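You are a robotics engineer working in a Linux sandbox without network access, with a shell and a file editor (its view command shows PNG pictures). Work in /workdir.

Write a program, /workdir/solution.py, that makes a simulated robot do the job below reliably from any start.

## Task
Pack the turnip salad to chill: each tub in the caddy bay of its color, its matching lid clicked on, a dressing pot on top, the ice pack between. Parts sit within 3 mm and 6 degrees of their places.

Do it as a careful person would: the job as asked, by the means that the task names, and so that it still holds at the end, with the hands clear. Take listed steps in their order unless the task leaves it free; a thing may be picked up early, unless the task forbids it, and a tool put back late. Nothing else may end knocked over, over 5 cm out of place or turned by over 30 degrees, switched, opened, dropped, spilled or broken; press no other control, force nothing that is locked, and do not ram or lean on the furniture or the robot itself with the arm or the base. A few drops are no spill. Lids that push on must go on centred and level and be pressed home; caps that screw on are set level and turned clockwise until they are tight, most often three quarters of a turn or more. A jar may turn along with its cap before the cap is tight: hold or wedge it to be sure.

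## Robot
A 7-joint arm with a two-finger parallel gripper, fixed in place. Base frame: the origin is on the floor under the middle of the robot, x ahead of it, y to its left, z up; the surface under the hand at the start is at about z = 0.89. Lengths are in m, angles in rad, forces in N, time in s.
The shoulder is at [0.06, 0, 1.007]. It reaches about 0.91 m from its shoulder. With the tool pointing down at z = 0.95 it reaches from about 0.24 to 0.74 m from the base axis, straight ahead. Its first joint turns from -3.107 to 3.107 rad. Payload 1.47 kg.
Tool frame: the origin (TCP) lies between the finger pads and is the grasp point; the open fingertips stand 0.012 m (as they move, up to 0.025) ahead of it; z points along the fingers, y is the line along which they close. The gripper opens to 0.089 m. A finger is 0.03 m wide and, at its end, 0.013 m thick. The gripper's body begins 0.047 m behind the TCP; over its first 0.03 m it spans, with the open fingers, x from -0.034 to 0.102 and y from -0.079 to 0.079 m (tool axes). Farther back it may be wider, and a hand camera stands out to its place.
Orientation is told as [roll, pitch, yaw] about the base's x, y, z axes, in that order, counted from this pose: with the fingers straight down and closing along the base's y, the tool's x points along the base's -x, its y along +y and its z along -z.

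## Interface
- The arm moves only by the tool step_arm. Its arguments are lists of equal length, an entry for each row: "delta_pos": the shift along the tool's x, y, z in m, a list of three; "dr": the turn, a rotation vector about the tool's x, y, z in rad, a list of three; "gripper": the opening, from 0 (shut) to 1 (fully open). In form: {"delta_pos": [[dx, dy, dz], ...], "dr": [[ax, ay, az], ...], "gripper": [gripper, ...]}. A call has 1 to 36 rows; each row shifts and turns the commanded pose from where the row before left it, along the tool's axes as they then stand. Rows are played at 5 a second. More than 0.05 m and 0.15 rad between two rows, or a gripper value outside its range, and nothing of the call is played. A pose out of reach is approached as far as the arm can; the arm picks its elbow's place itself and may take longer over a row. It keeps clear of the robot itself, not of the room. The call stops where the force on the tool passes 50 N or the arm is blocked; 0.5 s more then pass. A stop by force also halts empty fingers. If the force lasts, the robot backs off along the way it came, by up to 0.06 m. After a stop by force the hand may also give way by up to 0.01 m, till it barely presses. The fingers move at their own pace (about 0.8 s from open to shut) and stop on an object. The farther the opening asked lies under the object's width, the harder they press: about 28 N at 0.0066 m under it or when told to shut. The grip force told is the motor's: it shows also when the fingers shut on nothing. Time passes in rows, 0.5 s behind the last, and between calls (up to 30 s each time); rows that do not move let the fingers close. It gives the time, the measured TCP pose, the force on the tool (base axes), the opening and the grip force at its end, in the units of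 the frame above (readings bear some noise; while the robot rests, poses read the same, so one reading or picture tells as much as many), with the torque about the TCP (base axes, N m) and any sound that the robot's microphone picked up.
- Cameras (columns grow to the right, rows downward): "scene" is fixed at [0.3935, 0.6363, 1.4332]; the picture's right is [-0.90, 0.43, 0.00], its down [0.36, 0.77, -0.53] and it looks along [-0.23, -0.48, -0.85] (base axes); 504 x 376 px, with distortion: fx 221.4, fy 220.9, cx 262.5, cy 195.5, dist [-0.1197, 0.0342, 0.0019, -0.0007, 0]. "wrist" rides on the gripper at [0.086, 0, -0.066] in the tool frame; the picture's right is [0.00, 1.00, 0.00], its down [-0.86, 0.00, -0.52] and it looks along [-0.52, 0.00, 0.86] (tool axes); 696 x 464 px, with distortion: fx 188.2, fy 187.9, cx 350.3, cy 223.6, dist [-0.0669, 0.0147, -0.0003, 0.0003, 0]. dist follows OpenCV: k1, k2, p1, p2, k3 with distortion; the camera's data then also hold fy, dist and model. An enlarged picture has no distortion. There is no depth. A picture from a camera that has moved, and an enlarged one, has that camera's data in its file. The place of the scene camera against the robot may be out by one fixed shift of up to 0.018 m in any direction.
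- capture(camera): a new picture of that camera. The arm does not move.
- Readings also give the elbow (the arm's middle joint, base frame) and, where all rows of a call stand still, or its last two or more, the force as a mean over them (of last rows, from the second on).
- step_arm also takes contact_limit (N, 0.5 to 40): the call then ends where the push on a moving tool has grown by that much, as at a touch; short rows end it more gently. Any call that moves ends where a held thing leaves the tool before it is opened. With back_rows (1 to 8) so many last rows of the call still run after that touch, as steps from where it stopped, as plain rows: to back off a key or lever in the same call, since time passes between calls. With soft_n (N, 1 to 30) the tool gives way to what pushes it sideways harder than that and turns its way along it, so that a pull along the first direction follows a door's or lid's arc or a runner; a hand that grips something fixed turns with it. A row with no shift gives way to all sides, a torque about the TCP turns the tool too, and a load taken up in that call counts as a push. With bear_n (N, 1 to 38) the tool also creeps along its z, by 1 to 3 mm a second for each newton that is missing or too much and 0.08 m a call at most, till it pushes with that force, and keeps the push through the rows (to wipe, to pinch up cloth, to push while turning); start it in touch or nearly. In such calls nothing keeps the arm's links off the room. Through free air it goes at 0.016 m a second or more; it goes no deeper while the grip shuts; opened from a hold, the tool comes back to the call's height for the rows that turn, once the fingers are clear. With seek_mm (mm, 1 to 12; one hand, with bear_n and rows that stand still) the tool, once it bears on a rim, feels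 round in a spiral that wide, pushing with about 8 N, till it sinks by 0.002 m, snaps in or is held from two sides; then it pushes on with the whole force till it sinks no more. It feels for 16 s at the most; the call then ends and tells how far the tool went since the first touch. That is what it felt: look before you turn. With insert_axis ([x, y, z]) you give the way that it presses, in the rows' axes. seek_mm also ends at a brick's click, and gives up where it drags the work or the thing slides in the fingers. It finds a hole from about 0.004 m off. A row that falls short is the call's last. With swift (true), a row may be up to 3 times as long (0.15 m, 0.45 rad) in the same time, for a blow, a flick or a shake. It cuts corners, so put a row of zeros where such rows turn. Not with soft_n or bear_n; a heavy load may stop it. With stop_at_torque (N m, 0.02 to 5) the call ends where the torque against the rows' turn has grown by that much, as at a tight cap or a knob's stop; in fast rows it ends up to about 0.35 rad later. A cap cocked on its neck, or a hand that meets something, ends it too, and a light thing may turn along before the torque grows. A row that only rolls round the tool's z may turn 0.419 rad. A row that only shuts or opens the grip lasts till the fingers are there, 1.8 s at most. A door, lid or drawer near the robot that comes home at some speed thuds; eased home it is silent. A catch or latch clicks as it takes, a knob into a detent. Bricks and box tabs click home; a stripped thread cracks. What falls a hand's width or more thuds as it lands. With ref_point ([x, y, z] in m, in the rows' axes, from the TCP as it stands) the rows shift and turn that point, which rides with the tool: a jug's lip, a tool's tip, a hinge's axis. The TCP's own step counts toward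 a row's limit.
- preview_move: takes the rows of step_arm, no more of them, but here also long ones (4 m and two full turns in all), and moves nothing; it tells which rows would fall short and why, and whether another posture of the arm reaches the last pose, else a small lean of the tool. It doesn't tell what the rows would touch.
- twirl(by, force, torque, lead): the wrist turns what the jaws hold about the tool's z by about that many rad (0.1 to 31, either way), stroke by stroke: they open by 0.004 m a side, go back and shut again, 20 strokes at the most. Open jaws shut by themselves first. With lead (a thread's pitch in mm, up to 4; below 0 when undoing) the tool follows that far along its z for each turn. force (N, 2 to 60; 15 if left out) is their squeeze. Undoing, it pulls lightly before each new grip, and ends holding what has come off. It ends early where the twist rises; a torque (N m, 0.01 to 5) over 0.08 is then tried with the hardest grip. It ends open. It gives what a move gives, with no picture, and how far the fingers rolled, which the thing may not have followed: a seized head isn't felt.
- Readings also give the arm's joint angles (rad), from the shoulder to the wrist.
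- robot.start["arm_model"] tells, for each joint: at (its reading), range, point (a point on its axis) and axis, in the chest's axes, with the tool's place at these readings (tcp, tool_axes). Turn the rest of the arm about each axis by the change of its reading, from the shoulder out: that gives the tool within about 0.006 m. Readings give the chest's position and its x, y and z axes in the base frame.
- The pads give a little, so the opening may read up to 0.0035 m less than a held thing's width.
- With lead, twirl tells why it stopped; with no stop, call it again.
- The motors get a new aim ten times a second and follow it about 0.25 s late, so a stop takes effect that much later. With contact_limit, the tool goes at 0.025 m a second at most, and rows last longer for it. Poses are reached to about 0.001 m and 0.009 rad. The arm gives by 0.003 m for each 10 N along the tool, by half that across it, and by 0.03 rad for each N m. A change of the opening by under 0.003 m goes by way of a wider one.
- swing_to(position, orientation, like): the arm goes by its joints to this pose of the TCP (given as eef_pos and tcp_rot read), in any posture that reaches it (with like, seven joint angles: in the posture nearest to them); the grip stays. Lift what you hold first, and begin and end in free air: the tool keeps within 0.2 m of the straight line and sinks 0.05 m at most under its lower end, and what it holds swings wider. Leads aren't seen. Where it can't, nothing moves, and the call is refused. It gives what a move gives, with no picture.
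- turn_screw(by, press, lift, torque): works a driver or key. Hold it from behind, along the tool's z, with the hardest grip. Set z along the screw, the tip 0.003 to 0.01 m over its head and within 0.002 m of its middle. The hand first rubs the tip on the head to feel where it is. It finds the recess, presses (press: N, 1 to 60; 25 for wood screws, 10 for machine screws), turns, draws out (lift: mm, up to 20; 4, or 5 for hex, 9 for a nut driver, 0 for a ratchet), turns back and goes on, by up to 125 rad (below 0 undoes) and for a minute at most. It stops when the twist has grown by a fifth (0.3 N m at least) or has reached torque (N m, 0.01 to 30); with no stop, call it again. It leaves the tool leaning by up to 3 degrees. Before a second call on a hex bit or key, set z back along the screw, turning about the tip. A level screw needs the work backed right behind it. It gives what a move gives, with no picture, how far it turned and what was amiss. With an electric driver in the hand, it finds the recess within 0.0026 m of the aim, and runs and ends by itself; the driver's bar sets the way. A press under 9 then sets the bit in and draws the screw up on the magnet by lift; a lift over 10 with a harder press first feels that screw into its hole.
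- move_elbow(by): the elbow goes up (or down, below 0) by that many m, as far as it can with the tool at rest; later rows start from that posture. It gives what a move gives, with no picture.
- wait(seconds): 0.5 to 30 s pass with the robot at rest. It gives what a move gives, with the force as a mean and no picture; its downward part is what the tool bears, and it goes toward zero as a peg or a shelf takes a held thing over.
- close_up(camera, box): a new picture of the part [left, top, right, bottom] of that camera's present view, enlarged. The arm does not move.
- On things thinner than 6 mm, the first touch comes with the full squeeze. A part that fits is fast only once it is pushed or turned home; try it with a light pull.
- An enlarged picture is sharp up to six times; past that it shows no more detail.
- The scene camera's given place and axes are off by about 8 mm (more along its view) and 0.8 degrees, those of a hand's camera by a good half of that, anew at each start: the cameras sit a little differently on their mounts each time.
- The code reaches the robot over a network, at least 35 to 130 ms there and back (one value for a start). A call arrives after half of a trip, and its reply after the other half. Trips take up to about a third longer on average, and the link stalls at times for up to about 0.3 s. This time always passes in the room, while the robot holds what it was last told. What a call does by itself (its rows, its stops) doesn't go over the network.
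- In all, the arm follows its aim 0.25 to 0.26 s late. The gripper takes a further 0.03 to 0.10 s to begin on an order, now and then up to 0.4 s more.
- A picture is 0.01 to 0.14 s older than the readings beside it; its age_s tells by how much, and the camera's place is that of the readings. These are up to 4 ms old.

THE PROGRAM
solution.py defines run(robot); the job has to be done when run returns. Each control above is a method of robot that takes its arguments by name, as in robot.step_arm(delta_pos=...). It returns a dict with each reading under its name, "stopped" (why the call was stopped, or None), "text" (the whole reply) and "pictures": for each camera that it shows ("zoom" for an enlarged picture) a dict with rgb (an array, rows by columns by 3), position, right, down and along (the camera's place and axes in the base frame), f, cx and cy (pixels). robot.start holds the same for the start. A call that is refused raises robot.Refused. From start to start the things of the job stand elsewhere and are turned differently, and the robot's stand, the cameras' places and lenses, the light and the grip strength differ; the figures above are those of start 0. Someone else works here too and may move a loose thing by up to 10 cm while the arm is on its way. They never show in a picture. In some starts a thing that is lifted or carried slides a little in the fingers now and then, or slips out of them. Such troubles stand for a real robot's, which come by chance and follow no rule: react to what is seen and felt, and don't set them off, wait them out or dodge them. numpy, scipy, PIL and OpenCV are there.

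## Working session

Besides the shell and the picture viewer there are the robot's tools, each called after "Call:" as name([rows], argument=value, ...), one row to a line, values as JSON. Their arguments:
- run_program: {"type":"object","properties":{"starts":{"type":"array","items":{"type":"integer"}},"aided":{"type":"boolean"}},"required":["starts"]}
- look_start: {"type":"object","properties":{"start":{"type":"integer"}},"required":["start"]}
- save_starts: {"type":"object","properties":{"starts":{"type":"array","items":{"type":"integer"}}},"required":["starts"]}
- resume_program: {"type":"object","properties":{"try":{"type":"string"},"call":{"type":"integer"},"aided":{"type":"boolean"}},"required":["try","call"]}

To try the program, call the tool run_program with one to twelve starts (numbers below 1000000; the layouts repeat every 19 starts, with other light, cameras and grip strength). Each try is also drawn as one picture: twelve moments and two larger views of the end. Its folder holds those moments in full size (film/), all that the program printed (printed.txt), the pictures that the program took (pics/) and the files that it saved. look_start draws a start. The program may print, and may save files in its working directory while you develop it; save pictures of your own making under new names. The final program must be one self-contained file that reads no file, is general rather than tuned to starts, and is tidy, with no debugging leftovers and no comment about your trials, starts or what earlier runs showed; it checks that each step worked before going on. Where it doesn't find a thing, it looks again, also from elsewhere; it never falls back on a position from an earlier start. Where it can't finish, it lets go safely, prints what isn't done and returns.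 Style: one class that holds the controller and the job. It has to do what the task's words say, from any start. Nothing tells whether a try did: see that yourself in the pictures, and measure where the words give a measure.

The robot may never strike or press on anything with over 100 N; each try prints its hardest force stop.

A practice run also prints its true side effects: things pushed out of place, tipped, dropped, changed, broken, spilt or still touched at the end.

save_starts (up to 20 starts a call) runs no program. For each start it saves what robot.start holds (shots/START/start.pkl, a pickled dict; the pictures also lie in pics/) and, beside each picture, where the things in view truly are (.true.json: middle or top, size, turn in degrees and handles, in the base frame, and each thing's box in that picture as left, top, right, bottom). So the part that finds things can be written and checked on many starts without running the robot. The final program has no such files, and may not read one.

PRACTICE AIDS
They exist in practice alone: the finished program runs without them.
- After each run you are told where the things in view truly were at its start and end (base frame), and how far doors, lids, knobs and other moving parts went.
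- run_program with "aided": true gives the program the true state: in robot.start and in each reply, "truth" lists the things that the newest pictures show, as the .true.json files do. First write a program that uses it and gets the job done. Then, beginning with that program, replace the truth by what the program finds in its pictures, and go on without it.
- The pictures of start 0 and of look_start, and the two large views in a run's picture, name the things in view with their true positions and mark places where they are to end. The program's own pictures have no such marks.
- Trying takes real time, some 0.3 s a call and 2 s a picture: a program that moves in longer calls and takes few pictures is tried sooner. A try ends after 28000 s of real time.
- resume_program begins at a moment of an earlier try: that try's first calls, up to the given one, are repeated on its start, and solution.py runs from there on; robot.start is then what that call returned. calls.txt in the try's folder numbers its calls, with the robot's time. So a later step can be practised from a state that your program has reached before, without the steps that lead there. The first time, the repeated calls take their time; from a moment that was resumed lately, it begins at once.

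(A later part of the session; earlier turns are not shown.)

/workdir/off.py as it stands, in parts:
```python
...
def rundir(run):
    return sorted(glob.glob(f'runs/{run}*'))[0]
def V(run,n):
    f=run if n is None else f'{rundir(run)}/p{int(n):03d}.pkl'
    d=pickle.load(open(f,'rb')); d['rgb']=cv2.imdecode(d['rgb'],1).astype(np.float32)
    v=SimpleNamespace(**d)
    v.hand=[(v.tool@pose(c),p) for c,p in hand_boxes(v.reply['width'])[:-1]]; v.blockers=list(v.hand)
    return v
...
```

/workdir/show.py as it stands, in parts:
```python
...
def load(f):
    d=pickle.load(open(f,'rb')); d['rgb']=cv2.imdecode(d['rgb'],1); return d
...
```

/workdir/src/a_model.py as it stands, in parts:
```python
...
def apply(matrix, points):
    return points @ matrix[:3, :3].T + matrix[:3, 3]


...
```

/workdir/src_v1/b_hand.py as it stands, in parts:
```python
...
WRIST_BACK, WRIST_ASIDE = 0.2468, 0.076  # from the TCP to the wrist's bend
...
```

```bash
cd /workdir; sed -n 420,562p src/c_job.py; cat off.py; cat t6.py; cat show2.py; cat t5.py
```

```text
        width, wide, _ = JAWS[part.kind]
        self.opening = wide
        self.locate(part, None if part.pose is None else part.pose @ self.plan(part))
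        grasp = self.plan(part)
        hover = part.pose @ grasp
        lift = -self.headroom(apply(hover, hand_skin(0.0)), 0.013)
        self.travel(raised(hover, max(lift, 0.02)))
        before = part.pose
        if not self.update(self.picture_of(part.kind, part.pose), part) or apart(before, part.pose) > 0.003:
            raise RuntimeError(f"the {part.name} has moved")
        part.pose = before
        target = part.pose @ grasp
        if not self.glide(raised(target, 0.003), contact_limit=4):
            self.shift((0, 0, 0.03))
            raise RuntimeError(f"the fingers met something on their way round the {part.name}")
        self.trim(target, 0.0008)
        self.jaws(0)
        if abs(self.reply["width"] - width) > 0.004:
            self.jaws(wide)
            self.shift((0, 0, 0.03))
            raise RuntimeError(f"the fingers did not close on the {part.name}")
        self.held, self.grip = part, np.linalg.inv(self.tool) @ part.pose
        self.grip[1, 3] = 0

    def check_grip(self):
        """Measures how the held part lies in the fingers now."""
        part = self.held
        view = self.screen(self.picture_of(part.kind, self.tool @ self.grip, 0.015), part)
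        best = None
        for slide, sink, turn in sorted(itertools.product((0, -0.007, 0.007), (0, 0.006), (0, -0.15, 0.15)), key=np.count_nonzero):
            guess = nudged(self.tool, (slide, 0, sink, 0, turn, 0)) @ self.grip
            result = fit(view, part.kind, part.colour, guess, PINCHED, 0.004, self.tool)
            if best is None or result.score > best.score:
                best = result
            if best.score > 0.75:
                break
        if best.score < 0.5:
            raise RuntimeError(f"the {part.name} can't be made out in the fingers")
        self.grip = np.linalg.inv(self.tool) @ best.pose

    def drop_pose(self, part):
        """The tool pose that puts the held part on its seat with the least turning."""
        seat, grasp = self.seat(part), np.linalg.inv(self.grip)
        turns = yaw_of(self.tool @ self.grip) - yaw_of(seat) + np.arange(12) * np.pi / 6 if part.kind == "pot" else (0, np.pi)
        poses = sorted((seat @ pose(yaw=turn) @ grasp for turn in turns), key=lambda p: abs(self.twist(p) - self.twist(self.tool)))
        for margin in (0.002, 0.0):
            for drop in poses:
                if (self.reachable(raised(drop, ENTRY[part.kind] + 0.015))
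                        and self.headroom(apply(drop, hand_skin(JAWS[part.kind][2])), margin, [part, part.base]) > 0):
                    return drop
        raise RuntimeError(f"found no free way to set the {part.name} down")

    def locate_seat(self, part):
        like = self.drop_pose(part)
        if part.base:
            self.locate(part.base, like)

    def place(self, part):
        self.locate_seat(part)
        for _ in range(3):
            self.travel(raised(self.drop_pose(part), ENTRY[part.kind] + 0.015))
            self.check_grip()
            drop = self.drop_pose(part)
            if self.lower(part, drop):
                break
            self.shift((0, 0, ENTRY[part.kind] + 0.015))
            self.locate_seat(part)
        else:
            raise RuntimeError(f"the {part.name} does not go into its place")
        self.let_go()

    def lower(self, part, drop):
        """Lowers the held part onto its seat; tells whether it got there."""
        entry = raised(drop, ENTRY[part.kind] + 0.002)
        if not self.glide(entry, contact_limit=3):
            return False
        self.trim(entry, 0.0005)
        if part.kind == "tub":
            near = raised(drop, 0.004)
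            if not self.shift(near[:3, 3] - self.tool[:3, 3], contact_limit=3):
                return False
            self.trim(near, 0.0005)
        self.shift((0, 0, drop[2, 3] - 0.003 - self.tool[2, 3]), contact_limit=3)
        gap = self.tool[2, 3] - drop[2, 3]
        self.gap = gap
        if part.kind == "lid":
            return gap < 0.004 and self.press()
        return gap < 0.002

    def press(self):
        """Presses the held lid down till it is heard to click; tells whether it did."""
        clicked, depth = "snap" in self.reply["text"], 0.0
        while not clicked and self.reply["wrist_force"][2] < 30 and depth < 0.02:
            depth += 0.002
            self.shift((0, 0, -0.002))
            clicked = "snap" in self.reply["text"]
        self.shift((0, 0, max(0.0, self.reply["wrist_force"][2] - 1) * 0.0003))
        return clicked

    def let_go(self):
        part, self.held = self.held, None
        part.pose = self.tool @ self.grip
        self.jaws(JAWS[part.kind][2])
        self.shift((0, 0, 0.005 - self.headroom(apply(self.tool, hand_skin(0.0)), 0.013)))

    def seated(self, part):
        seat = self.seat(part)
        turned = 0 if part.kind == "pot" else abs(wrap(yaw_of(part.pose) - yaw_of(seat), np.pi))
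        return apart(part.pose, seat) < 0.0025 and abs(part.pose[2, 3] - seat[2, 3]) < 0.002 and max(turned, tilt_of(part.pose)) < 0.06

    def pack(self, part):
        for _ in range(4):
            try:
                if part.kind == "ice":
                    for lid in self.lids.values():
                        self.locate(lid)
                if self.held is None:
                    self.pick(part)
                self.place(part)
                self.locate(part)
                if self.seated(part):
                    part.packed = True
                    print(f"packed the {part.name}")
                    return
                print(f"the {part.name} does not sit in its place")
            except RuntimeError as trouble:
                print(trouble)
        raise RuntimeError(f"gave up on the {part.name}")

    def run(self):
        try:
            self.find_caddy()
            self.calibrate()
            self.survey()
            for part in self.loose:
                self.pack(part)
        except RuntimeError as trouble:
            print(trouble)
        self.shift((0, 0, 0.05))


def run(robot):
    SaladPacker(robot).run()
import sys,pickle,cv2,numpy as np,glob
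import importlib.util
exec(open('src/a_model.py').read()+open('src/b_hand.py').read()+open('src/c_job.py').read())
np.set_printoptions(suppress=True,precision=4,linewidth=200)
def rundir(run):
    return sorted(glob.glob(f'runs/{run}*'))[0]
def V(run,n):
    f=run if n is None else f'{rundir(run)}/p{int(n):03d}.pkl'
    d=pickle.load(open(f,'rb')); d['rgb']=cv2.imdecode(d['rgb'],1).astype(np.float32)
    v=SimpleNamespace(**d)
    v.hand=[(v.tool@pose(c),p) for c,p in hand_boxes(v.reply['width'])[:-1]]; v.blockers=list(v.hand)
    return v
def canvas(v,s=2):
    return cv2.resize(v.rgb[...,::-1].astype(np.uint8),None,fx=s,fy=s,interpolation=cv2.INTER_CUBIC)
def dots(im,v,pts,col,s=2,r=1):
    for p in project(v,pts): 
        q=((p+.5)*s-.5)*16
        if np.all(np.abs(q)<1e6): cv2.circle(im,(int(q[0]),int(q[1])),16*r,col,-1,cv2.LINE_AA,4)
def overlay(v,kind,colour,P,im=None,s=2,reach=0.002):
    im=canvas(v,s) if im is None else im
    e=find_edges(v,kind,colour,P,reach)
    if e is not None:
        dots(im,v,apply(P,e.points),(255,255,255),s); dots(im,v,e.met[e.found],(255,0,255),s)
    return im
def save(ims,cols=2,f='v/a.png'):
    from cat import grid
    cv2.imwrite(f,grid(ims,cols))
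NAMES={'tub':'%s salad tub','lid':'%s tub lid'}
def true_poses(v,kind,colour):
    h={'tub':0.026,'lid':0.0103,'pot':0.019,'ice':0.043,'bay':0}[kind]
    if kind=='pot': return [pose(np.array(t['centre'])-(0,0,h)) for t in v.pots_t]
    t=v.T.get({'tub':colour+' salad tub','lid':colour+' tub lid','ice':'ice pack','bay':'stoneware caddy'}[kind])
    if t is None: return []
    P=pose(np.array(t['centre'])-(0,0,h),np.radians(t['yaw']))
    if kind=='bay':
        a,b=dict(zip(COLOURS,[(-1,1),(1,1),(-1,-1),(1,-1)]))[colour]; P=P@pose((a*.0545,b*.058,-.006))
    return [P]
class Off(SaladPacker):
    def __init__(self,v,known=True):
        self.counter=v.counter; self.tool=v.tool; self.mount=v.mount; self.grip=v.grip; self.reply=v.reply
        self.bays = {c: self.new_part("bay", c, f"{c} bay") for c in COLOURS}
        self.tubs = {c: self.new_part("tub", c, f"{c} tub", self.bays[c]) for c in COLOURS}
        self.lids = {c: self.new_part("lid", c, f"{c} lid", self.tubs[c]) for c in COLOURS}
        self.pots = {c: self.new_part("pot", "white", f"pot for the {c} lid", self.lids[c]) for c in COLOURS}
        self.ice = self.new_part("ice", "mint", "ice pack")
        self.loose = [*self.tubs.values(), *self.lids.values(), *self.pots.values(), self.ice]
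        self.parts = [*self.bays.values(), *self.loose]; self.by={p.name:p for p in self.parts}
        self.held=self.by.get(v.held); self.shoulder=np.array([.06,0,1.007]); self.opening=v.reply['width']
        if known:
            for p in self.parts: p.pose=v.parts[p.name][2]; p.packed=v.parts[p.name][3]
        self.caddy=true_poses(v,'bay','red') and middle_of([true_poses(v,'bay',c)[0] for c in COLOURS])
        if isinstance(self.caddy,list): self.caddy=np.eye(4)
from off import *
from multiprocessing import Pool
def work(f):
    v=V(f,None)
    if 'overlook' not in v.why or not v.T: return []
    o=Off(v,False); out=[]
    centre=v.camera[:2,3]
    for p in (o.bays.values() if 'find_caddy' in v.why else [p for p in o.loose if p.kind!='pot' or p is o.pots['red']]):
        T=true_poses(v,p.kind,p.colour); floor=v.counter+(BAY_FLOOR if p.kind=='bay' else TRAY_FLOOR)
        vis=[in_sight(o.screen(v,p),apply(P,loop(*OUTLINES[p.kind][0][:4],.005)[0])).mean()*(np.linalg.norm(P[:2,3]-centre)<.2) for P in T]
        hit=set()
        for rough,g in spot(v,p.kind,p.colour,centre,.28,floor):
            r=o.measure(v,p,g); d=[apart(P,r.pose) for P in T]; ok=bool(d) and min(d)<(.016 if p.kind!='ice' else .03)
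            if ok and np.argmin(d) in hit: continue
            if ok: hit.add(int(np.argmin(d)))
            out.append((f[5:-4],p.kind,p.colour,ok,round(vis[np.argmin(d)],2) if ok else 0,round(float(rough),2),round(float(r.score),2),round(r.spread*1000,2),r.pose[:3,3].round(3).tolist()))
        for i,x in enumerate(vis):
            if i not in hit and x>.9: out.append((f[5:-4],p.kind,p.colour,True,round(x,2),0,0,0,T[i][:3,3].round(3).tolist()))
    return out
if __name__=='__main__':
    fs=[f for a in sys.argv[1:] for f in sorted(glob.glob(f'runs/{a}*/p0[01]*.pkl'))]
    R=sum(Pool(2).map(work,fs),[]); pickle.dump(R,open('v/t6.pkl','wb'))
    for k in SOLIDS:
        t=np.array([r[5:7] for r in R if r[1]==k and r[3] and r[4]>.9]); f=np.array([r[5:7] for r in R if r[1]==k and not r[3]]+[(0,0)])
        print(k,len(t),'true rough',np.percentile(t[:,0],[0,5,25,50]).round(2),'fit',np.percentile(t[:,1],[0,5,25,50]).round(2),'| false',len(f),np.sort(f.sum(1))[-4:].round(2))
    print('weak true'); 
    for r in sorted([r for r in R if r[3] and r[4]>.9],key=lambda r:r[5]+r[6])[:10]: print(*r)
    print('strong false')
    for r in sorted([r for r in R if not r[3] and r[1]!='pot'],key=lambda r:-r[5]-r[6])[:8]: print(*r)
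import sys
from off import *
scale,cols=float(sys.argv[1]),int(sys.argv[2]); ims=[]
for a in sys.argv[3:]:
    run,ns=a.split(':')
    for n in ns.split(','):
        v=V(run,int(n)); im=cv2.resize(v.rgb[...,::-1].astype(np.uint8),None,fx=scale,fy=scale,interpolation=cv2.INTER_AREA)
        cv2.putText(im,f"{run}:{n} {v.why[-2]}",(5,15),0,0.45,(255,0,255),1); ims.append(im)
save(ims,cols)
from off import *
for f in sorted(glob.glob(rundir(sys.argv[1])+'/p*.pkl'))[:int(sys.argv[2])]:
    v=V(f,None); r=v.reply
    print(f[-8:-4],v.why[-3:],r['eef_pos'],np.round(r['tcp_rot'],2),r['joint angles'],r['elbow'])
```

```bash
cd /workdir; ls runs; ls shots; ls shots/0; cat runs/013_start12/printed.txt | cut -c1-170 | head -150
```

```text
002_start1
003_start0
004_start0
005_start0
006_start0
007_start0
008_start0
009_start0
010_start0
011_start0
012_start0
013_start1
013_start10
013_start12
013_start7
0
1
10
11
12
13
14
15
16
17
18
2
3
4
5
6
7
8
9
pics
start.pkl
  p0 discover red bay [0.411 0.322 0.899] err [-1.7 -1.1  0.2] yaw 0.1 truetilt 0
  p0 discover yellow bay [0.491 0.246 0.897] err [-0.9 -0.8 -2.1] yaw 0.3 truetilt 0
  p0 discover green bay [0.331 0.238 0.899] err [-1.6 -1.3  0.2] yaw 0.5 truetilt 0
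  p1 discover red bay [0.411 0.321 0.899] err [-1.8 -1.7  0.2] yaw 0.3 truetilt 0
  p1 discover yellow bay [0.491 0.245 0.897] err [-1.  -1.5 -2.2] yaw 0.4 truetilt 0
  p1 discover green bay [0.331 0.237 0.899] err [-1.2 -2.2  0.2] yaw 0.7 truetilt 0
  p4 discover red bay [0.414 0.321 0.899] err [ 0.7 -1.1  0.2] yaw 0.5 truetilt 0
  p4 discover yellow bay [0.491 0.248 0.899] err [-0.5  1.3  0.2] yaw 0.4 truetilt 0
  p5 discover red bay [0.411 0.321 0.899] err [-1.7 -1.7  0.2] yaw 0.3 truetilt 0
  p5 discover yellow bay [0.49  0.245 0.896] err [-1.  -1.6 -2.7] yaw 0.3 truetilt 0
  p5 discover green bay [0.331 0.237 0.899] err [-1.2 -2.   0.2] yaw 0.5 truetilt 0
  p5 discover blue bay [0.41  0.161 0.897] err [-1.2 -2.4 -2.1] yaw 0.4 truetilt 0
  calib [-3.03 -1.45 -1.52  1.7   7.53  8.14  0.2 ] (np.float64(0.06707104035793582), 19)
  p11 discover green lid [0.577 0.031 0.894] err [ 0.3 -0.3  0.5] yaw 0.2 truetilt 0
  p11 discover pot for the red lid [0.231 0.37  0.894] err [-0.3  0.1  0.2] yaw 0.0 truetilt 0
  p11 discover pot for the yellow lid [0.298 0.436 0.894] err [-0.  -0.2  0.2] yaw 0.0 truetilt 0
  p11 discover pot for the green lid [0.197 0.337 0.894] err [0.1 0.4 0.2] yaw 0.0 truetilt 0
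  p11 discover pot for the blue lid [0.264 0.403 0.894] err [ 0.3 -0.   0.2] yaw 0.0 truetilt 0
  p11 discover ice pack [0.538 0.133 0.894] err [0.2 0.4 0.2] yaw 0.3 truetilt 0
  p12 discover red tub [0.138 0.417 0.894] err [-0.3 -0.4  0.2] yaw 0.2 truetilt 0
  p12 discover yellow tub [0.12  0.584 0.894] err [-0.3  0.7  0.2] yaw 0.4 truetilt 0
  p12 discover green tub [0.213 0.49  0.896] err [ 0.8 -0.5  2.4] yaw -0.1 truetilt 0
  p12 discover blue tub [0.053 0.519 0.894] err [-0.7 -0.   0.2] yaw 0.1 truetilt 0
  p13 discover red lid [0.755 0.007 0.894] err [-0.   0.3  0.5] yaw 0.1 truetilt 0
  p13 discover yellow lid [ 0.676 -0.064  0.89 ] err [ 1.  -1.8 -3.5] yaw 0.1 truetilt 0
  p13 discover blue lid [0.642 0.099 0.894] err [ 0.3 -0.1  0.5] yaw 0.2 truetilt 0
  p14 update red tub True sc 1.00 sp 0.09 z 0.8942 tilt 0.0 err [ 0.4 -0.   0.2] yaw 0.2 truetilt 0
  p15 update red tub True sc 0.96 sp 0.12 z 0.8942 tilt 0.0 err [ 0.2 -0.2  0.2] yaw 0.0 truetilt 0
  p16 update red bay True sc 1.00 sp 0.09 z 0.8994 tilt 0.0 err [ 0.5 -0.1  0.4] yaw -0.2 truetilt 0
  p17 grip red tub d [ 0.2 -0.3 -0.4] [-0.   0.2  0. ] pitch 0.01 err [0.1 0.  0.3] yaw -0.3 truetilt 0
  lower True gap -0.1 off [-0.  -0.3 -0.1] F [0.0, -0.8, -0.1] [0.06, 0.04, 0.01] j3 -0.728 elb 1.2574
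  p18 update red tub True sc 0.99 sp 0.08 z 0.8994 tilt 0.0 err [ 0.  -0.3  0.4] yaw -0.3 truetilt 0
  seated True [-0.2 -0.4  0. ] t 86.2 cpu 13
packed the red tub
  p19 update yellow tub True sc 1.00 sp 0.09 z 0.8942 tilt 0.0 err [-0.1  0.5  0.2] yaw 0.3 truetilt 0
  p20 update yellow tub True sc 0.79 sp 0.15 z 0.8942 tilt 0.0 err [-0.3  0.3  0.2] yaw 0.3 truetilt 0
  p21 update yellow bay True sc 0.90 sp 0.09 z 0.8994 tilt 0.0 err [ 0.1 -0.2  0.4] yaw -0.2 truetilt 0
  p22 grip yellow tub d [ 0.1 -0.2  0. ] [-0.   0.2  0.1] pitch 0.0 err [-0.1 -0.5  0.9] yaw -0.1 truetilt 0
  lower True gap 0.3 off [0.  0.4 0.3] F [-0.9, 0.8, -0.7] [0.02, -0.01, -0.06] j3 -0.846 elb 1.2513
  p23 update yellow tub True sc 0.92 sp 0.08 z 0.8994 tilt 0.0 err [-0.3 -0.1  0.4] yaw -0.4 truetilt 0
  seated True [ 0.  -0.2  0. ] t 120.1 cpu 16
packed the yellow tub
  p24 update green tub True sc 1.00 sp 0.09 z 0.8942 tilt 0.0 err [ 0.3 -0.4  0.2] yaw 0.3 truetilt 0
  p25 update green tub True sc 1.00 sp 0.11 z 0.8942 tilt 0.0 err [ 0.6 -1.2  0.2] yaw 0.2 truetilt 0
  p26 update green bay True sc 1.00 sp 0.09 z 0.8994 tilt 0.0 err [ 0.1 -0.5  0.4] yaw -0.1 truetilt 0
  p27 grip green tub d [-0.1 -0.1  0. ] [-0.2  0.2 -0.1] pitch 0.01 err [-0.2  0.2  0.3] yaw 0.0 truetilt 0
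  lower True gap 0.1 off [0.2 0.3 0.1] F [0.5, 0.1, 0.6] [-0.02, 0.02, -0.02] j3 -0.543 elb 1.2513
  p28 update green tub True sc 0.94 sp 0.09 z 0.8994 tilt 0.0 err [-0.2  0.1  0.4] yaw 0.0 truetilt 0
  seated True [ 0.1 -0.4  0. ] t 145.9 cpu 17
packed the green tub
  p29 update blue tub True sc 1.00 sp 0.09 z 0.8942 tilt 0.0 err [0.  0.  0.2] yaw 0.3 truetilt 0
  p30 update blue tub True sc 1.00 sp 0.11 z 0.8942 tilt 0.0 err [ 0.2 -0.4  0.2] yaw 0.2 truetilt 0
  p31 update blue bay True sc 1.00 sp 0.09 z 0.8994 tilt 0.0 err [ 0.2 -0.1  0.4] yaw -0.2 truetilt 0
  p32 grip blue tub d [-0.2  0.1 -0.1] [-0.1  0.2 -0. ] pitch 0.01 err [-0.9 -0.6  0.2] yaw 0.2 truetilt 1
  lower True gap 0.0 off [0.3 0.2 0. ] F [0.5, 0.2, -0.2] [0.05, 0.01, -0.03] j3 -0.721 elb 1.2513
  p33 update blue tub True sc 0.95 sp 0.08 z 0.8994 tilt 0.0 err [-0.  -0.6  0.4] yaw -0.4 truetilt 0
  seated True [-0.6 -0.6  0. ] t 180.2 cpu 20
packed the blue tub
  p34 update red lid True sc 0.88 sp 0.07 z 0.8942 tilt 0.0 err [0.3 0.2 0.5] yaw 0.1 truetilt 0
  p35 update red lid True sc 0.96 sp 0.11 z 0.8942 tilt 0.0 err [0.1 0.4 0.5] yaw 0.0 truetilt 0
  p36 update red tub True sc 0.99 sp 0.14 z 0.8994 tilt 0.0 err [-0.3 -0.3  0.4] yaw -0.2 truetilt 0
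  p37 grip red lid d [-0.  -0.1  0.1] [-0.1 -0.1  0.3] pitch 0.1 err [-0.3 -0.4 -0.1] yaw 0.2 truetilt 0
   [141 t214.0] [0.4117, 0.3244, 0.98] [-2.3, -1.4, 13.4] 0.0377 ['heard: snap']
  lower True gap 1.1 off [ 0.2 -0.1 -0.1] F [-1.2, -2.0, 6.2] [-0.04, 0.02, 0.01] j3 -1.662 elb 1.1446
  p38 update red lid True sc 0.98 sp 0.07 z 0.9434 tilt 0.0 err [-0.1  0.6 -0.3] yaw -0.3 truetilt 0
  seated True [-0.2 -0.1  0. ] t 219.1 cpu 21
packed the red lid
  p39 update yellow lid True sc 0.84 sp 0.07 z 0.8942 tilt 0.0 err [ 0.3 -0.4  0.5] yaw 0.2 truetilt 0
  p40 update yellow lid True sc 0.96 sp 0.11 z 0.8942 tilt 0.0 err [-0.1  0.   0.5] yaw 0.3 truetilt 0
  p41 update yellow tub True sc 0.84 sp 0.09 z 0.8994 tilt 0.0 err [-0.1 -0.2  0.4] yaw -0.4 truetilt 0
  p42 grip yellow lid d [-0.3  0.  -0. ] [-0.  -0.1 -0. ] pitch 0.0 err [ 0.5  0.2 -0.1] yaw -0.4 truetilt 0
   [165 t247.8] [0.4928, 0.2473, 0.9794] [-7.6, -3.4, 17.7] 0.0378 ['heard: snap']
  lower True gap 1.0 off [ 1.   0.5 -0.1] F [-2.2, -0.9, 8.1] [-0.02, 0.09, 0.03] j3 -1.206 elb 1.1446
  p43 update yellow lid True sc 0.87 sp 0.07 z 0.9434 tilt 0.0 err [-0.6  0.1 -0.3] yaw -0.3 truetilt 0
  seated True [-0.2 -0.6  0. ] t 253.1 cpu 24
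packed the yellow lid
  p44 update green lid True sc 0.95 sp 0.07 z 0.8942 tilt 0.0 err [ 0.6 -0.1  0.5] yaw 0.2 truetilt 0
  p45 update green lid True sc 0.99 sp 0.11 z 0.8942 tilt 0.0 err [ 0.9 -0.5  0.5] yaw 0.2 truetilt 0
  p46 update green tub True sc 0.98 sp 0.09 z 0.8994 tilt 0.0 err [ 0.3 -0.1  0.4] yaw -0.1 truetilt 0
  p47 grip green lid d [-0.1 -0.1 -0.1] [ 0.1 -0.   0. ] pitch 0.0 err [ 0.1 -0.3  0.4] yaw -0.0 truetilt 0
   [189 t279.9] [0.3342, 0.2391, 0.9793] [-3.4, -3.9, 17.6] 0.0376 ['heard: snap']
  lower True gap 1.3 off [ 0.3  0.7 -0.3] F [-2.0, -0.2, 7.3] [0.01, 0.08, -0.02] j3 -0.686 elb 1.1446
  p48 update green lid True sc 1.00 sp 0.07 z 0.9434 tilt 0.0 err [-0.7 -0.1 -0.3] yaw -0.2 truetilt 0
  seated True [ 0.7 -0.7  0. ] t 285.2 cpu 26
packed the green lid
  p49 update blue lid True sc 0.96 sp 0.07 z 0.8942 tilt 0.0 err [ 0.4 -0.1  0.5] yaw 0.2 truetilt 0
  p50 update blue lid True sc 0.99 sp 0.11 z 0.8942 tilt 0.0 err [ 0.6 -0.   0.5] yaw 0.2 truetilt 0
  p51 update blue tub True sc 0.97 sp 0.09 z 0.8994 tilt 0.0 err [-0.3 -0.4  0.4] yaw -0.4 truetilt 0
  p52 grip blue lid d [-0.2 -0.  -0. ] [ 0.  -0.   0.1] pitch -0.01 err [-0.4  0.4 -0.4] yaw -0.4 truetilt 0
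   [213 t313.0] [0.4117, 0.1638, 0.9794] [-4.8, -3.0, 15.8] 0.0378 ['heard: snap']
  lower True gap 1.4 off [ 0.2  0.2 -0.1] F [-1.7, 0.3, 7.1] [0.05, 0.03, 0.04] j3 -0.855 elb 1.1446
  p53 update blue lid True sc 0.97 sp 0.07 z 0.9434 tilt 0.0 err [-0.3  0.5 -0.3] yaw 0.3 truetilt 0
  seated True [-0.1  0.   0. ] t 318.2 cpu 29
packed the blue lid
  p54 update pot for the red lid True sc 1.00 sp 0.09 z 0.8942 tilt 0.0 err [-0.5  0.   0.2] yaw 0.0 truetilt 0
  p55 update pot for the red lid True sc 1.00 sp 0.21 z 0.8942 tilt 0.0 err [-0.3  0.2  0.2] yaw 0.0 truetilt 0
  p56 update red lid True sc 0.99 sp 0.07 z 0.9434 tilt 0.0 err [-0.2 -0.6 -0.3] yaw -0.3 truetilt 0
  p57 grip pot for the red lid d [-0.5 -0.   0.3] [ 0.  -0.5 -0. ] pitch 0.0 err [-0.6  0.2  0.4] yaw 0.0 truetilt 0
  lower True gap -0.0 off [ 0.2 -0.3 -0. ] F [-0.1, 0.9, 0.1] [0.01, -0.02, -0.02] j3 -0.925 elb 1.1446
  p58 update pot for the red lid True sc 1.00 sp 0.09 z 0.9540 tilt 0.0 err [-0.6 -0.1  0. ] yaw 0.0 truetilt 0
  seated True [-0.7 -0.1  0. ] t 348.3 cpu 37
packed the pot for the red lid
  p59 update pot for the yellow lid True sc 1.00 sp 0.09 z 0.8942 tilt 0.0 err [-0.4 -0.2  0.2] yaw 0.0 truetilt 0
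  p60 update pot for the yellow lid True sc 1.00 sp 0.24 z 0.8942 tilt 0.0 err [-0.3 -0.7  0.2] yaw 0.0 truetilt 0
  p61 update yellow lid True sc 0.94 sp 0.07 z 0.9434 tilt 0.0 err [-0.6  0.  -0.3] yaw -0.3 truetilt 0
  p62 grip pot for the yellow lid d [ 0.  -0.  -0.1] [-0.  -0.4  0. ] pitch 0.0 err [0.1 0.7 0.1] yaw 0.0 truetilt 0
  lower True gap 0.3 off [0.2 0.4 0.3] F [0.0, -0.9, 0.4] [-0.04, 0.02, -0.02] j3 -1.244 elb 1.1446
  p63 update pot for the yellow lid True sc 1.00 sp 0.09 z 0.9540 tilt 0.0 err [-0.6 -0.6  0. ] yaw 0.0 truetilt 0
  seated True [ 0.2 -0.2  0. ] t 383.3 cpu 44
packed the pot for the yellow lid
  p64 update pot for the green lid True sc 1.00 sp 0.09 z 0.8942 tilt 0.0 err [0.2 0.1 0.2] yaw 0.0 truetilt 0
  p65 update pot for the green lid True sc 0.99 sp 0.20 z 0.8942 tilt 0.0 err [-0.   0.3  0.2] yaw 0.0 truetilt 0
  p66 update green lid True sc 1.00 sp 0.07 z 0.9434 tilt 0.0 err [-0.4 -0.6 -0.3] yaw -0.1 truetilt 0
  p67 grip pot for the green lid d [-0.2  0.   0. ] [ 0.1 -0.3 -0. ] pitch 0.01 err [-0.4  0.1  0.9] yaw 0.0 truetilt 0
  lower True gap 0.5 off [0.3 0.5 0.5] F [0.8, 0.4, 0.3] [0.02, 0.03, 0.04] j3 -0.759 elb 1.1446
  p68 update pot for the green lid True sc 1.00 sp 0.09 z 0.9540 tilt 0.0 err [-0.2 -0.2  0. ] yaw 0.0 truetilt 0
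  seated True [ 0.1 -0.4  0. ] t 415.4 cpu 51
packed the pot for the green lid
  p69 update pot for the blue lid True sc 1.00 sp 0.09 z 0.8942 tilt 0.0 err [ 0.4 -0.3  0.2] yaw 0.0 truetilt 0
  p70 update pot for the blue lid True sc 1.00 sp 0.20 z 0.8942 tilt 0.0 err [-0.1 -0.3  0.2] yaw 0.0 truetilt 0
  p71 update blue lid True sc 0.97 sp 0.07 z 0.9434 tilt 0.0 err [-0.4  0.5 -0.3] yaw 0.4 truetilt 0
  p72 grip pot for the blue lid d [ 0.2 -0.1 -0.3] [ 0.  -0.3  0. ] pitch 0.0 err [-0.4  0.6  0.9] yaw 0.0 truetilt 0
  lower True gap 0.6 off [ 0.4 -0.4  0.6] F [-0.5, 0.0, 0.8] [0.0, 0.01, 0.01] j3 -0.974 elb 1.1446
  p73 update pot for the blue lid True sc 1.00 sp 0.09 z 0.9540 tilt 0.0 err [ 0.1 -0.1  0. ] yaw 0.0 truetilt 0
  seated True [-0.8  0.   0. ] t 452.3 cpu 57
packed the pot for the blue lid
  p74 update red lid True sc 0.97 sp 0.07 z 0.9434 tilt 0.0 err [-0.4 -0.3 -0.3] yaw -0.2 truetilt 0
  p75 update yellow lid True sc 0.95 sp 0.07 z 0.9434 tilt 0.0 err [-0.4 -0.5 -0.3] yaw -0.3 truetilt 0
  p76 update green lid True sc 1.00 sp 0.07 z 0.9434 tilt 0.0 err [-0.5 -0.5 -0.3] yaw -0.2 truetilt 0
  p77 update blue lid True sc 0.97 sp 0.07 z 0.9434 tilt 0.0 err [-0.3  0.4 -0.3] yaw 0.4 truetilt 0
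  p78 update ice pack True sc 1.00 sp 0.24 z 0.8942 tilt 0.0 err [0.2 0.4 0.2] yaw 0.2 truetilt 0
  p79 update ice pack True sc 0.99 sp 0.20 z 0.8942 tilt 0.0 err [0.  0.2 0.2] yaw 0.2 truetilt 0
  p80 grip ice pack d [ 1.5 -0.5 -1.5] [0.1 0.9 0. ] pitch 0.0 err [-0.8  0.1  1.8] yaw 0.0 truetilt 0
  lower True gap 1.9 off [-0.3  0.2  1.9] F [-0.7, 0.3, -2.5] [-0.04, -0.05, -0.02] j3 -1.225 elb 1.1446
  p81 update ice pack True sc 1.00 sp 0.24 z 0.8994 tilt 0.0 err [ 0.  -0.1  0.4] yaw -0.2 truetilt 0
  seated True [0.2 0.  0. ] t 483.4 cpu 60
packed the ice pack
```

View /workdir/runs/013_start12/film.png

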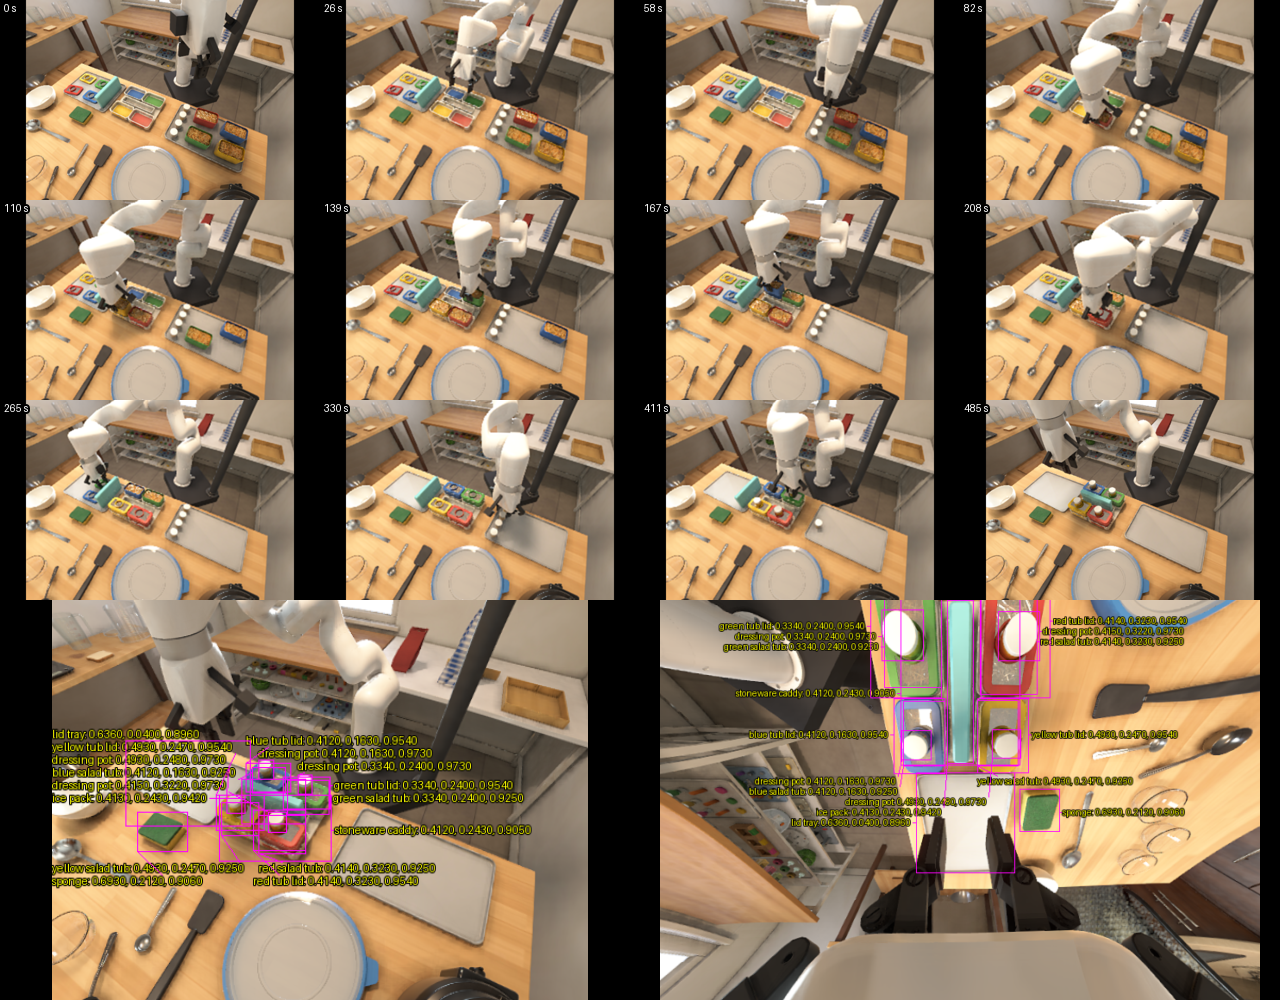

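```bash
cd /workdir; python3 - <<'E'
import pickle,numpy as np
s=pickle.load(open('shots/0/start.pkl','rb'))
print(s.keys())
m=s['arm_model']
for k,v in m.items(): print(k,v)
print(s['text'])
E
python3 t5.py 013_start7 40; cat tab.py | head -30
```

```text
dict_keys(['stopped', 'text', 'time', 'eef_pos', 'tcp_rot', 'wrist_force', 'ft_torque', 'width', 'grasp_force', 'joint angles', 'elbow', 'chest position', 'chest axes', 'pictures', 'arm_model'])
at [1.00444, -0.09774, 0.01326, 1.5324, 0.00122, 1.70693, -2.12372]
range [[-3.05433, 3.05433], [-2.02458, 2.05949], [-3.05433, 3.05433], [-0.05236, 3.15905], [-3.05433, 3.05433], [-1.65806, 3.10669], [-3.05433, 3.05433]]
point [[0.06, 0.0, 0.0], [0.06, 0.0, 0.0], [0.0447, -0.0241, 0.2916], [0.0721, 0.0204, 0.2967], [0.2448, 0.3002, 0.4199], [0.2448, 0.3002, 0.4199], [0.2847, 0.3649, 0.3229]]
axis [[0.0, 0.0, 1.0], [-0.8439, 0.5365, 0.0], [-0.0523, -0.0823, 0.9952], [-0.8508, 0.5254, -0.0013], [0.5204, 0.8431, 0.1356], [-0.8509, 0.5253, 0.0], [0.0, -0.0001, -1.0]]
slides [False, False, False, False, False, False, False]
tcp [0.2847, 0.3649, 0.1731]
tool_axes [[-1.0, 0.0001, 0.0], [0.0001, 1.0, -0.0001], [0.0, -0.0001, -1.0]]
time: 0.0
eef_pos: [0.2848, 0.3649, 1.18]
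tcp_rot: [0.0, 0.0, 0.0]
wrist_force: [-0.5, -0.2, -0.6]
ft_torque: [-0.02, 0.02, -0.01]
width: 0.0888
grasp_force: 0.1
joint angles: [1.005, -0.098, 0.014, 1.532, 0.002, 1.707, -2.124]
elbow: [0.0702, 0.0227, 1.3028]
chest position: [0.0001, -0.0002, 1.007]
chest axes: [[1.0, 0.0, 0.0], [0.0, 1.0, 0.0], [0.0, 0.0, 1.0]]
p000 ['run', 'find_caddy', 'overlook'] [0.4654, 0.2548, 1.1031] [-0.    0.45 -2.58] [0.48, -0.344, 0.068, 2.161, 0.038, 0.869, -0.028] [0.0132, -0.0207, 1.3]
p001 ['run', 'find_caddy', 'overlook'] [0.4676, 0.2864, 1.1037] [ 0.    0.45 -2.53] [0.501, -0.274, 0.099, 2.096, 0.038, 0.871, -0.026] [0.0328, -0.0107, 1.3004]
p002 ['run', 'find_caddy', 'overlook'] [0.2055, 0.5503, 1.1024] [ 0.    0.44 -1.83] [0.815, -0.035, 0.49, 1.848, 0.021, 0.878, -0.01] [0.0677, 0.0429, 1.2998]
p003 ['run', 'find_caddy', 'overlook'] [0.6306, -0.0211, 1.1013] [-0.    0.46  3.1 ] [0.202, -0.031, -0.237, 1.859, -0.007, 0.86, 0.007] [0.1028, -0.0031, 1.2979]
p004 ['run', 'find_caddy', 'overlook'] [0.4628, 0.1873, 1.1029] [ 0.    0.45 -2.71] [0.449, -0.457, -0.01, 2.251, -0.01, 0.901, 0.017] [-0.018, -0.0358, 1.2936]
p005 ['run', 'find_caddy', 'overlook'] [0.4096, 0.4497, 1.1076] [-0.    0.45 -2.23] [0.654, -0.035, 0.25, 1.843, 0.017, 0.883, -0.012] [0.0835, 0.0351, 1.3033]
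p006 ['run', 'find_caddy', 'overlook'] [0.4293, 0.294, 1.0994] [ 0.    0.45 -2.47] [0.543, -0.365, 0.112, 2.185, 0.061, 0.869, -0.049] [0.0063, -0.0239, 1.2979]
p007 ['run', 'find_caddy', 'overlook'] [0.6046, 0.1753, 1.106] [ 0.    0.45 -2.84] [0.349, -0.024, -0.035, 1.833, -0.009, 0.885, 0.012] [0.1022, 0.014, 1.3008]
p008 ['run', 'find_caddy', 'overlook'] [-0.0203, 0.5651, 1.1026] [ 0.    0.45 -1.44] [1.007, -0.04, 0.693, 1.852, 0.03, 0.869, -0.014] [0.0477, 0.0419, 1.2997]
p009 ['run', 'find_caddy', 'overlook'] [0.5763, -0.2422, 1.0999] [0.   0.45 2.71] [0.265, -0.04, -0.689, 1.859, -0.042, 0.862, 0.024] [0.0969, -0.0256, 1.3018]
p010 ['run', 'find_caddy', 'overlook'] [0.1663, 0.3876, 1.1087] [ 0.    0.45 -1.84] [1.038, -0.623, 0.201, 2.339, 0.178, 0.97, -0.143] [-0.0124, -0.1038, 1.275]
p011 ['run', 'find_caddy', 'overlook'] [0.4616, -0.0147, 1.0974] [-0.    0.45  3.1 ] [0.293, -0.632, -0.253, 2.37, -0.232, 0.948, 0.187] [-0.0647, -0.0522, 1.2767]
p012 ['run', 'find_caddy', 'overlook'] [0.4632, 0.1852, 1.1069] [-0.    0.45 -2.71] [0.553, -0.463, -0.101, 2.243, -0.066, 0.911, 0.052] [-0.0075, -0.0474, 1.2938]
p013 ['run', 'calibrate', 'calibrate'] [0.4762, 0.2568, 0.9936] [ 0.    0.5  -2.31] [0.766, -0.248, -0.241, 2.403, 0.176, 0.506, -0.442] [0.0505, -0.0244, 1.3041]
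p014 ['run', 'calibrate', 'calibrate'] [0.5696, 0.227, 1.0481] [ 0.   -0.   -0.71] [0.777, 0.3, -0.436, 1.457, 0.124, 1.41, -2.093] [0.1678, 0.0753, 1.2742]
p015 ['run', 'calibrate', 'calibrate'] [0.4429, 0.2197, 1.0392] [-0.   -0.1  -2.31] [0.942, -0.052, -0.396, 1.869, -0.047, 1.417, -0.271] [0.0965, 0.0158, 1.3034]
p016 ['run', 'calibrate', 'calibrate'] [0.4462, 0.3483, 1.0485] [0.   0.   2.37] [1.108, 0.154, -0.41, 1.634, 0.063, 1.368, 1.459] [0.119, 0.074, 1.2879]
p017 ['run', 'calibrate', 'calibrate'] [0.4752, 0.3189, 0.9943] [0.   0.49 2.37] [1.223, 0.182, -0.401, 1.82, -0.456, 1.21, 1.78] [0.1165, 0.0869, 1.2865]
p018 ['run', 'survey', 'overlook'] [0.4745, 0.2505, 1.101] [ 0.    0.45 -2.31] [1.396, -0.445, -0.756, 2.119, -0.272, 0.922, -0.089] [0.0792, -0.0976, 1.2858]
p019 ['run', 'survey', 'overlook'] [0.2548, 0.4585, 1.0999] [-0.    0.45 -2.32] [1.508, -0.26, -0.241, 2.073, -0.311, 0.929, 0.579] [0.0712, -0.0262, 1.3005]
p020 ['run', 'survey', 'overlook'] [0.6969, 0.046, 1.1004] [ 0.    0.45 -2.32] [2.288, -0.569, -1.972, 1.374, -0.271, 1.152, -0.609] [0.2126, -0.1008, 1.2409]
p021 ['locate', 'look_at', 'picture_of'] [0.3491, 0.3963, 1.0339] [ 0.    0.04 -0.76] [2.693, -0.326, -1.59, 1.801, -0.302, 1.333, -1.21] [0.1683, 0.0039, 1.2818]
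p022 ['pack', 'pick', 'picture_of'] [0.2849, 0.446, 0.9837] [-0.   -0.   -0.75] [3.011, -0.356, -1.751, 1.871, -0.374, 1.229, -1.014] [0.1759, 0.0371, 1.2806]
p023 ['locate', 'look_at', 'picture_of'] [0.567, 0.3147, 0.9878] [ 0.    0.   -0.75] [2.941, -0.717, -1.993, 1.375, -0.649, 1.454, -1.47] [0.2729, 0.0041, 1.2148]
p024 ['check_grip', 'check_grip', 'picture_of'] [0.5017, 0.3684, 0.9843] [ 0.   -0.   -0.74] [2.983, -0.649, -1.951, 1.511, -0.609, 1.393, -1.328] [0.2596, 0.0161, 1.2295]
p025 ['locate', 'look_at', 'picture_of'] [0.567, 0.3156, 1.0392] [ 0.    0.   -0.74] [2.997, -0.707, -1.976, 1.22, -0.641, 1.59, -1.497] [0.2697, 0.0191, 1.2154]
import pickle, numpy as np, cv2, json
names=set()
for s in range(19):
    d=pickle.load(open(f'shots/{s}/start.pkl','rb'))
    T={}
    for c in ['scene','wrist']:
        for t in json.load(open(f'shots/{s}/pics/000_{c}.true.json'))['things']:
            T[(t['name'],tuple(t.get('centre',[0])))]=t
            names.add(t['name'])
    sc=d['pictures']['scene']
    cad=[t for t in T.values() if 'caddy' in t['name']][0]
    print(s,d['eef_pos'],'cam',sc['position'],sc['f'],'caddy',cad['centre'],cad['yaw'],cad['size'])
    a=np.radians(cad['yaw']); R=np.array([[np.cos(a),np.sin(a)],[-np.sin(a),np.cos(a)]])
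    out=[]
    for k,t in sorted(T.items()):
        if 'centre' not in t or 'caddy' in t['name']: continue
        if not any(w in t['name'] for w in ['tub','pot','ice']): continue
        p=R@(np.array(t['centre'][:2])-cad['centre'][:2])
        nm=''.join(w[0] for w in t['name'].split())
        out.append(f"{nm}({p[0]*1000:.0f},{p[1]*1000:.0f},{t['yaw']-cad['yaw']:.0f}|r{np.hypot(*t['centre'][:2]):.2f})" if nm!='dp' else f"p({p[0]*1000:.0f},{p[1]*1000:.0f})")
    print('   ',' '.join(out))
print(names)
```

```bash
cd /workdir; python3 - <<'E'
from off import *
for run,N in (('013_start12',82),('013_start10',30)):
  print(run)
  for f in sorted(glob.glob(rundir(run)+'/p*.pkl'))[6:N:2]:
    v=V(f,None); r=v.reply; w=apply(v.tool,np.array([0,0,-WRIST_BACK]))
    print(f[-7:-4],v.why[-2][:9],np.round(r['eef_pos'],2),'az %.2f'%np.arctan2(w[1],w[0]-.06),np.round(r['joint angles'],2),r['elbow'][2])
E
```

```text
013_start12
006 calibrate [0.38 0.21 1.  ] az 0.48 [ 0.56 -0.66 -0.02  2.71  0.2   0.62 -0.4 ] 1.27
008 calibrate [0.35 0.17 1.04] az 0.57 [ 0.69 -0.4  -0.1   2.2  -0.07  1.44 -0.19] 1.2964
010 calibrate [0.38 0.27 1.  ] az 0.98 [ 0.52 -0.16  0.42  2.16 -0.45  1.24  1.9 ] 1.3018
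012 survey [0.16 0.41 1.1 ] az 1.48 [ 1.1  -0.49  0.28  2.24 -0.13  1.    0.62] 1.2901
014 look_at [0.21 0.36 1.04] az 1.18 [ 1.69 -0.33 -0.44  2.13 -0.14  1.31 -1.12] 1.2991
016 look_at [0.48 0.26 0.99] az 0.56 [ 1.38  0.1  -0.85  1.89  0.08  1.18 -1.86] 1.2946
018 look_at [0.48 0.27 1.04] az 0.57 [ 1.31  0.08 -0.78  1.76  0.05  1.33 -1.85] 1.2952
020 pick [0.12 0.58 0.98] az 1.47 [ 1.75  0.41 -0.36  1.48  0.15  1.28 -0.98] 1.2553
022 check_gri [0.49 0.25 0.98] az 0.52 [ 1.27  0.1  -0.78  1.9   0.08  1.17 -1.92] 1.2941
024 look_at [0.28 0.43 1.04] az 1.12 [ 1.53  0.02 -0.42  1.8  -0.03  1.34 -1.22] 1.2991
026 look_at [0.4  0.18 0.99] az 0.49 [ 1.28 -0.41 -0.69  2.27 -0.27  1.2  -1.65] 1.2881
028 look_at [0.4  0.18 1.04] az 0.49 [ 1.24 -0.41 -0.63  2.14 -0.24  1.35 -1.66] 1.296
030 pick [0.05 0.52 0.98] az 1.58 [ 1.56  0.15  0.02  1.81 -0.    1.18 -0.74] 1.2885
032 check_gri [0.41 0.16 0.98] az 0.43 [ 1.22 -0.38 -0.7   2.27 -0.25  1.18 -1.72] 1.2937
034 look_at [0.68 0.05 0.99] az 0.10 [ 0.82  0.73 -1.11  1.35  0.62  1.34  0.3 ] 1.2122
036 look_at [0.35 0.38 1.03] az 0.96 [ 2.34  0.62 -1.74  1.82  0.52  1.44  1.27] 1.2501
038 look_at [0.35 0.38 1.04] az 0.96 [ 2.33  0.62 -1.74  1.8   0.52  1.44  1.27] 1.2538
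040 pick [ 0.68 -0.06  0.95] az -0.10 [ 0.54  0.74 -0.98  1.34  0.61  1.37  0.34] 1.2051
042 check_gri [0.49 0.25 1.  ] az 0.52 [ 1.68  0.18 -1.24  1.86  0.18  1.22  1.16] 1.2929
044 look_at [0.51 0.09 1.02] az 0.19 [ 1.67 -0.36 -1.31  1.96 -0.36  1.3   1.23] 1.2844
046 look_at [0.27 0.3  1.04] az 0.96 [ 1.61 -0.47 -0.53  2.21 -0.23  1.35  1.95] 1.2894
048 look_at [0.27 0.3  1.05] az 0.96 [ 1.58 -0.47 -0.5   2.2  -0.22  1.36  1.93] 1.2911
050 pick [0.64 0.1  0.95] az 0.17 [ 0.88  0.62 -0.96  1.5   0.52  1.3   0.59] 1.2265
052 check_gri [0.41 0.16 1.  ] az 0.43 [ 1.43 -0.48 -0.85  2.22 -0.36  1.26  1.53] 1.2841
054 look_at [0.15 0.33 1.03] az 1.29 [ 1.87 -0.52 -0.47  2.3  -0.23  1.33  1.1 ] 1.2851
056 look_at [0.33 0.32 1.05] az 0.88 [ 1.74 -0.29 -0.75  2.03 -0.2   1.33  1.13] 1.2983
058 look_at [0.33 0.32 1.09] az 0.88 [ 1.73 -0.28 -0.72  1.91 -0.19  1.45  1.12] 1.2989
060 pick [0.3  0.44 0.97] az 1.07 [ 1.87  0.13 -0.83  1.93  0.11  1.12 -0.06] 1.2919
062 check_gri [0.49 0.25 1.02] az 0.52 [ 1.7   0.19 -1.27  1.81  0.19  1.28 -0.15] 1.29
064 look_at [0.16 0.26 1.02] az 1.19 [ 1.8  -0.8  -0.44  2.47 -0.31  1.43  0.39] 1.2457
066 look_at [0.26 0.19 1.05] az 0.76 [ 1.52 -0.84 -0.51  2.39 -0.37  1.53  0.64] 1.236
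068 look_at [0.26 0.19 1.09] az 0.76 [ 1.53 -0.82 -0.47  2.28 -0.34  1.62  0.63] 1.2416
070 pick [0.26 0.4  0.97] az 1.10 [ 1.88 -0.08 -0.76  2.1  -0.06  1.1   0.01] 1.3011
072 check_gri [0.41 0.16 1.02] az 0.44 [ 1.61 -0.58 -0.94  2.17 -0.48  1.37  0.24] 1.2702
074 look_at [0.34 0.27 1.04] az 0.76 [ 1.65 -0.43 -0.74  2.11 -0.29  1.36  0.4 ] 1.2893
076 look_at [0.26 0.19 1.05] az 0.73 [ 1.46 -0.84 -0.48  2.4  -0.35  1.51  0.52] 1.2377
078 look_at [0.48 0.07 1.07] az 0.17 [ 1.66 -0.65 -1.11  1.91 -0.58  1.56 -0.15] 1.2522
080 check_gri [0.41 0.24 1.02] az 0.60 [ 2.21 -0.84 -1.17  2.01 -0.76  1.55 -1.14] 1.216
013_start10
006 survey [0.5  0.29 1.1 ] az 0.53 [ 1.82 -0.4  -1.09  1.96 -0.39  0.93  0.06] 1.2857
008 survey [0.72 0.08 1.11] az 0.01 [ 2.41 -0.7  -1.89  1.24 -0.48  1.22 -0.43] 1.2199
010 survey [ 0.64 -0.03  1.11] az -0.21 [ 1.86 -0.86 -1.42  1.54 -0.67  1.3  -0.44] 1.2032
012 survey [0.61 0.18 1.11] az 0.22 [ 2.03 -0.56 -1.44  1.74 -0.49  1.06 -0.16] 1.2568
014 survey [ 0.6  -0.28  1.1 ] az -0.65 [ 1.91 -1.39 -0.9   1.11 -1.34  1.94 -0.7 ] 1.0915
016 survey [ 0.48 -0.04  1.11] az -0.32 [ 1.68 -1.51 -0.78  2.04 -1.08  1.77 -0.02] 1.065
018 survey [0.45 0.12 1.11] az 0.14 [ 1.83 -1.33 -0.81  2.19 -1.02  1.56  0.31] 1.11
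020 survey [ 0.45 -0.21  1.11] az -0.74 [ 2.32 -1.89  0.08  1.8  -1.73  2.77 -0.24] 0.9632
022 look_at [0.39 0.43 1.04] az 0.92 [ 3.   -0.73 -1.59  1.53 -0.73  1.58 -1.  ] 1.2268
024 look_at [0.39 0.43 1.04] az 0.92 [ 3.02 -0.82 -1.52  1.51 -0.82  1.64 -0.96] 1.2068
```

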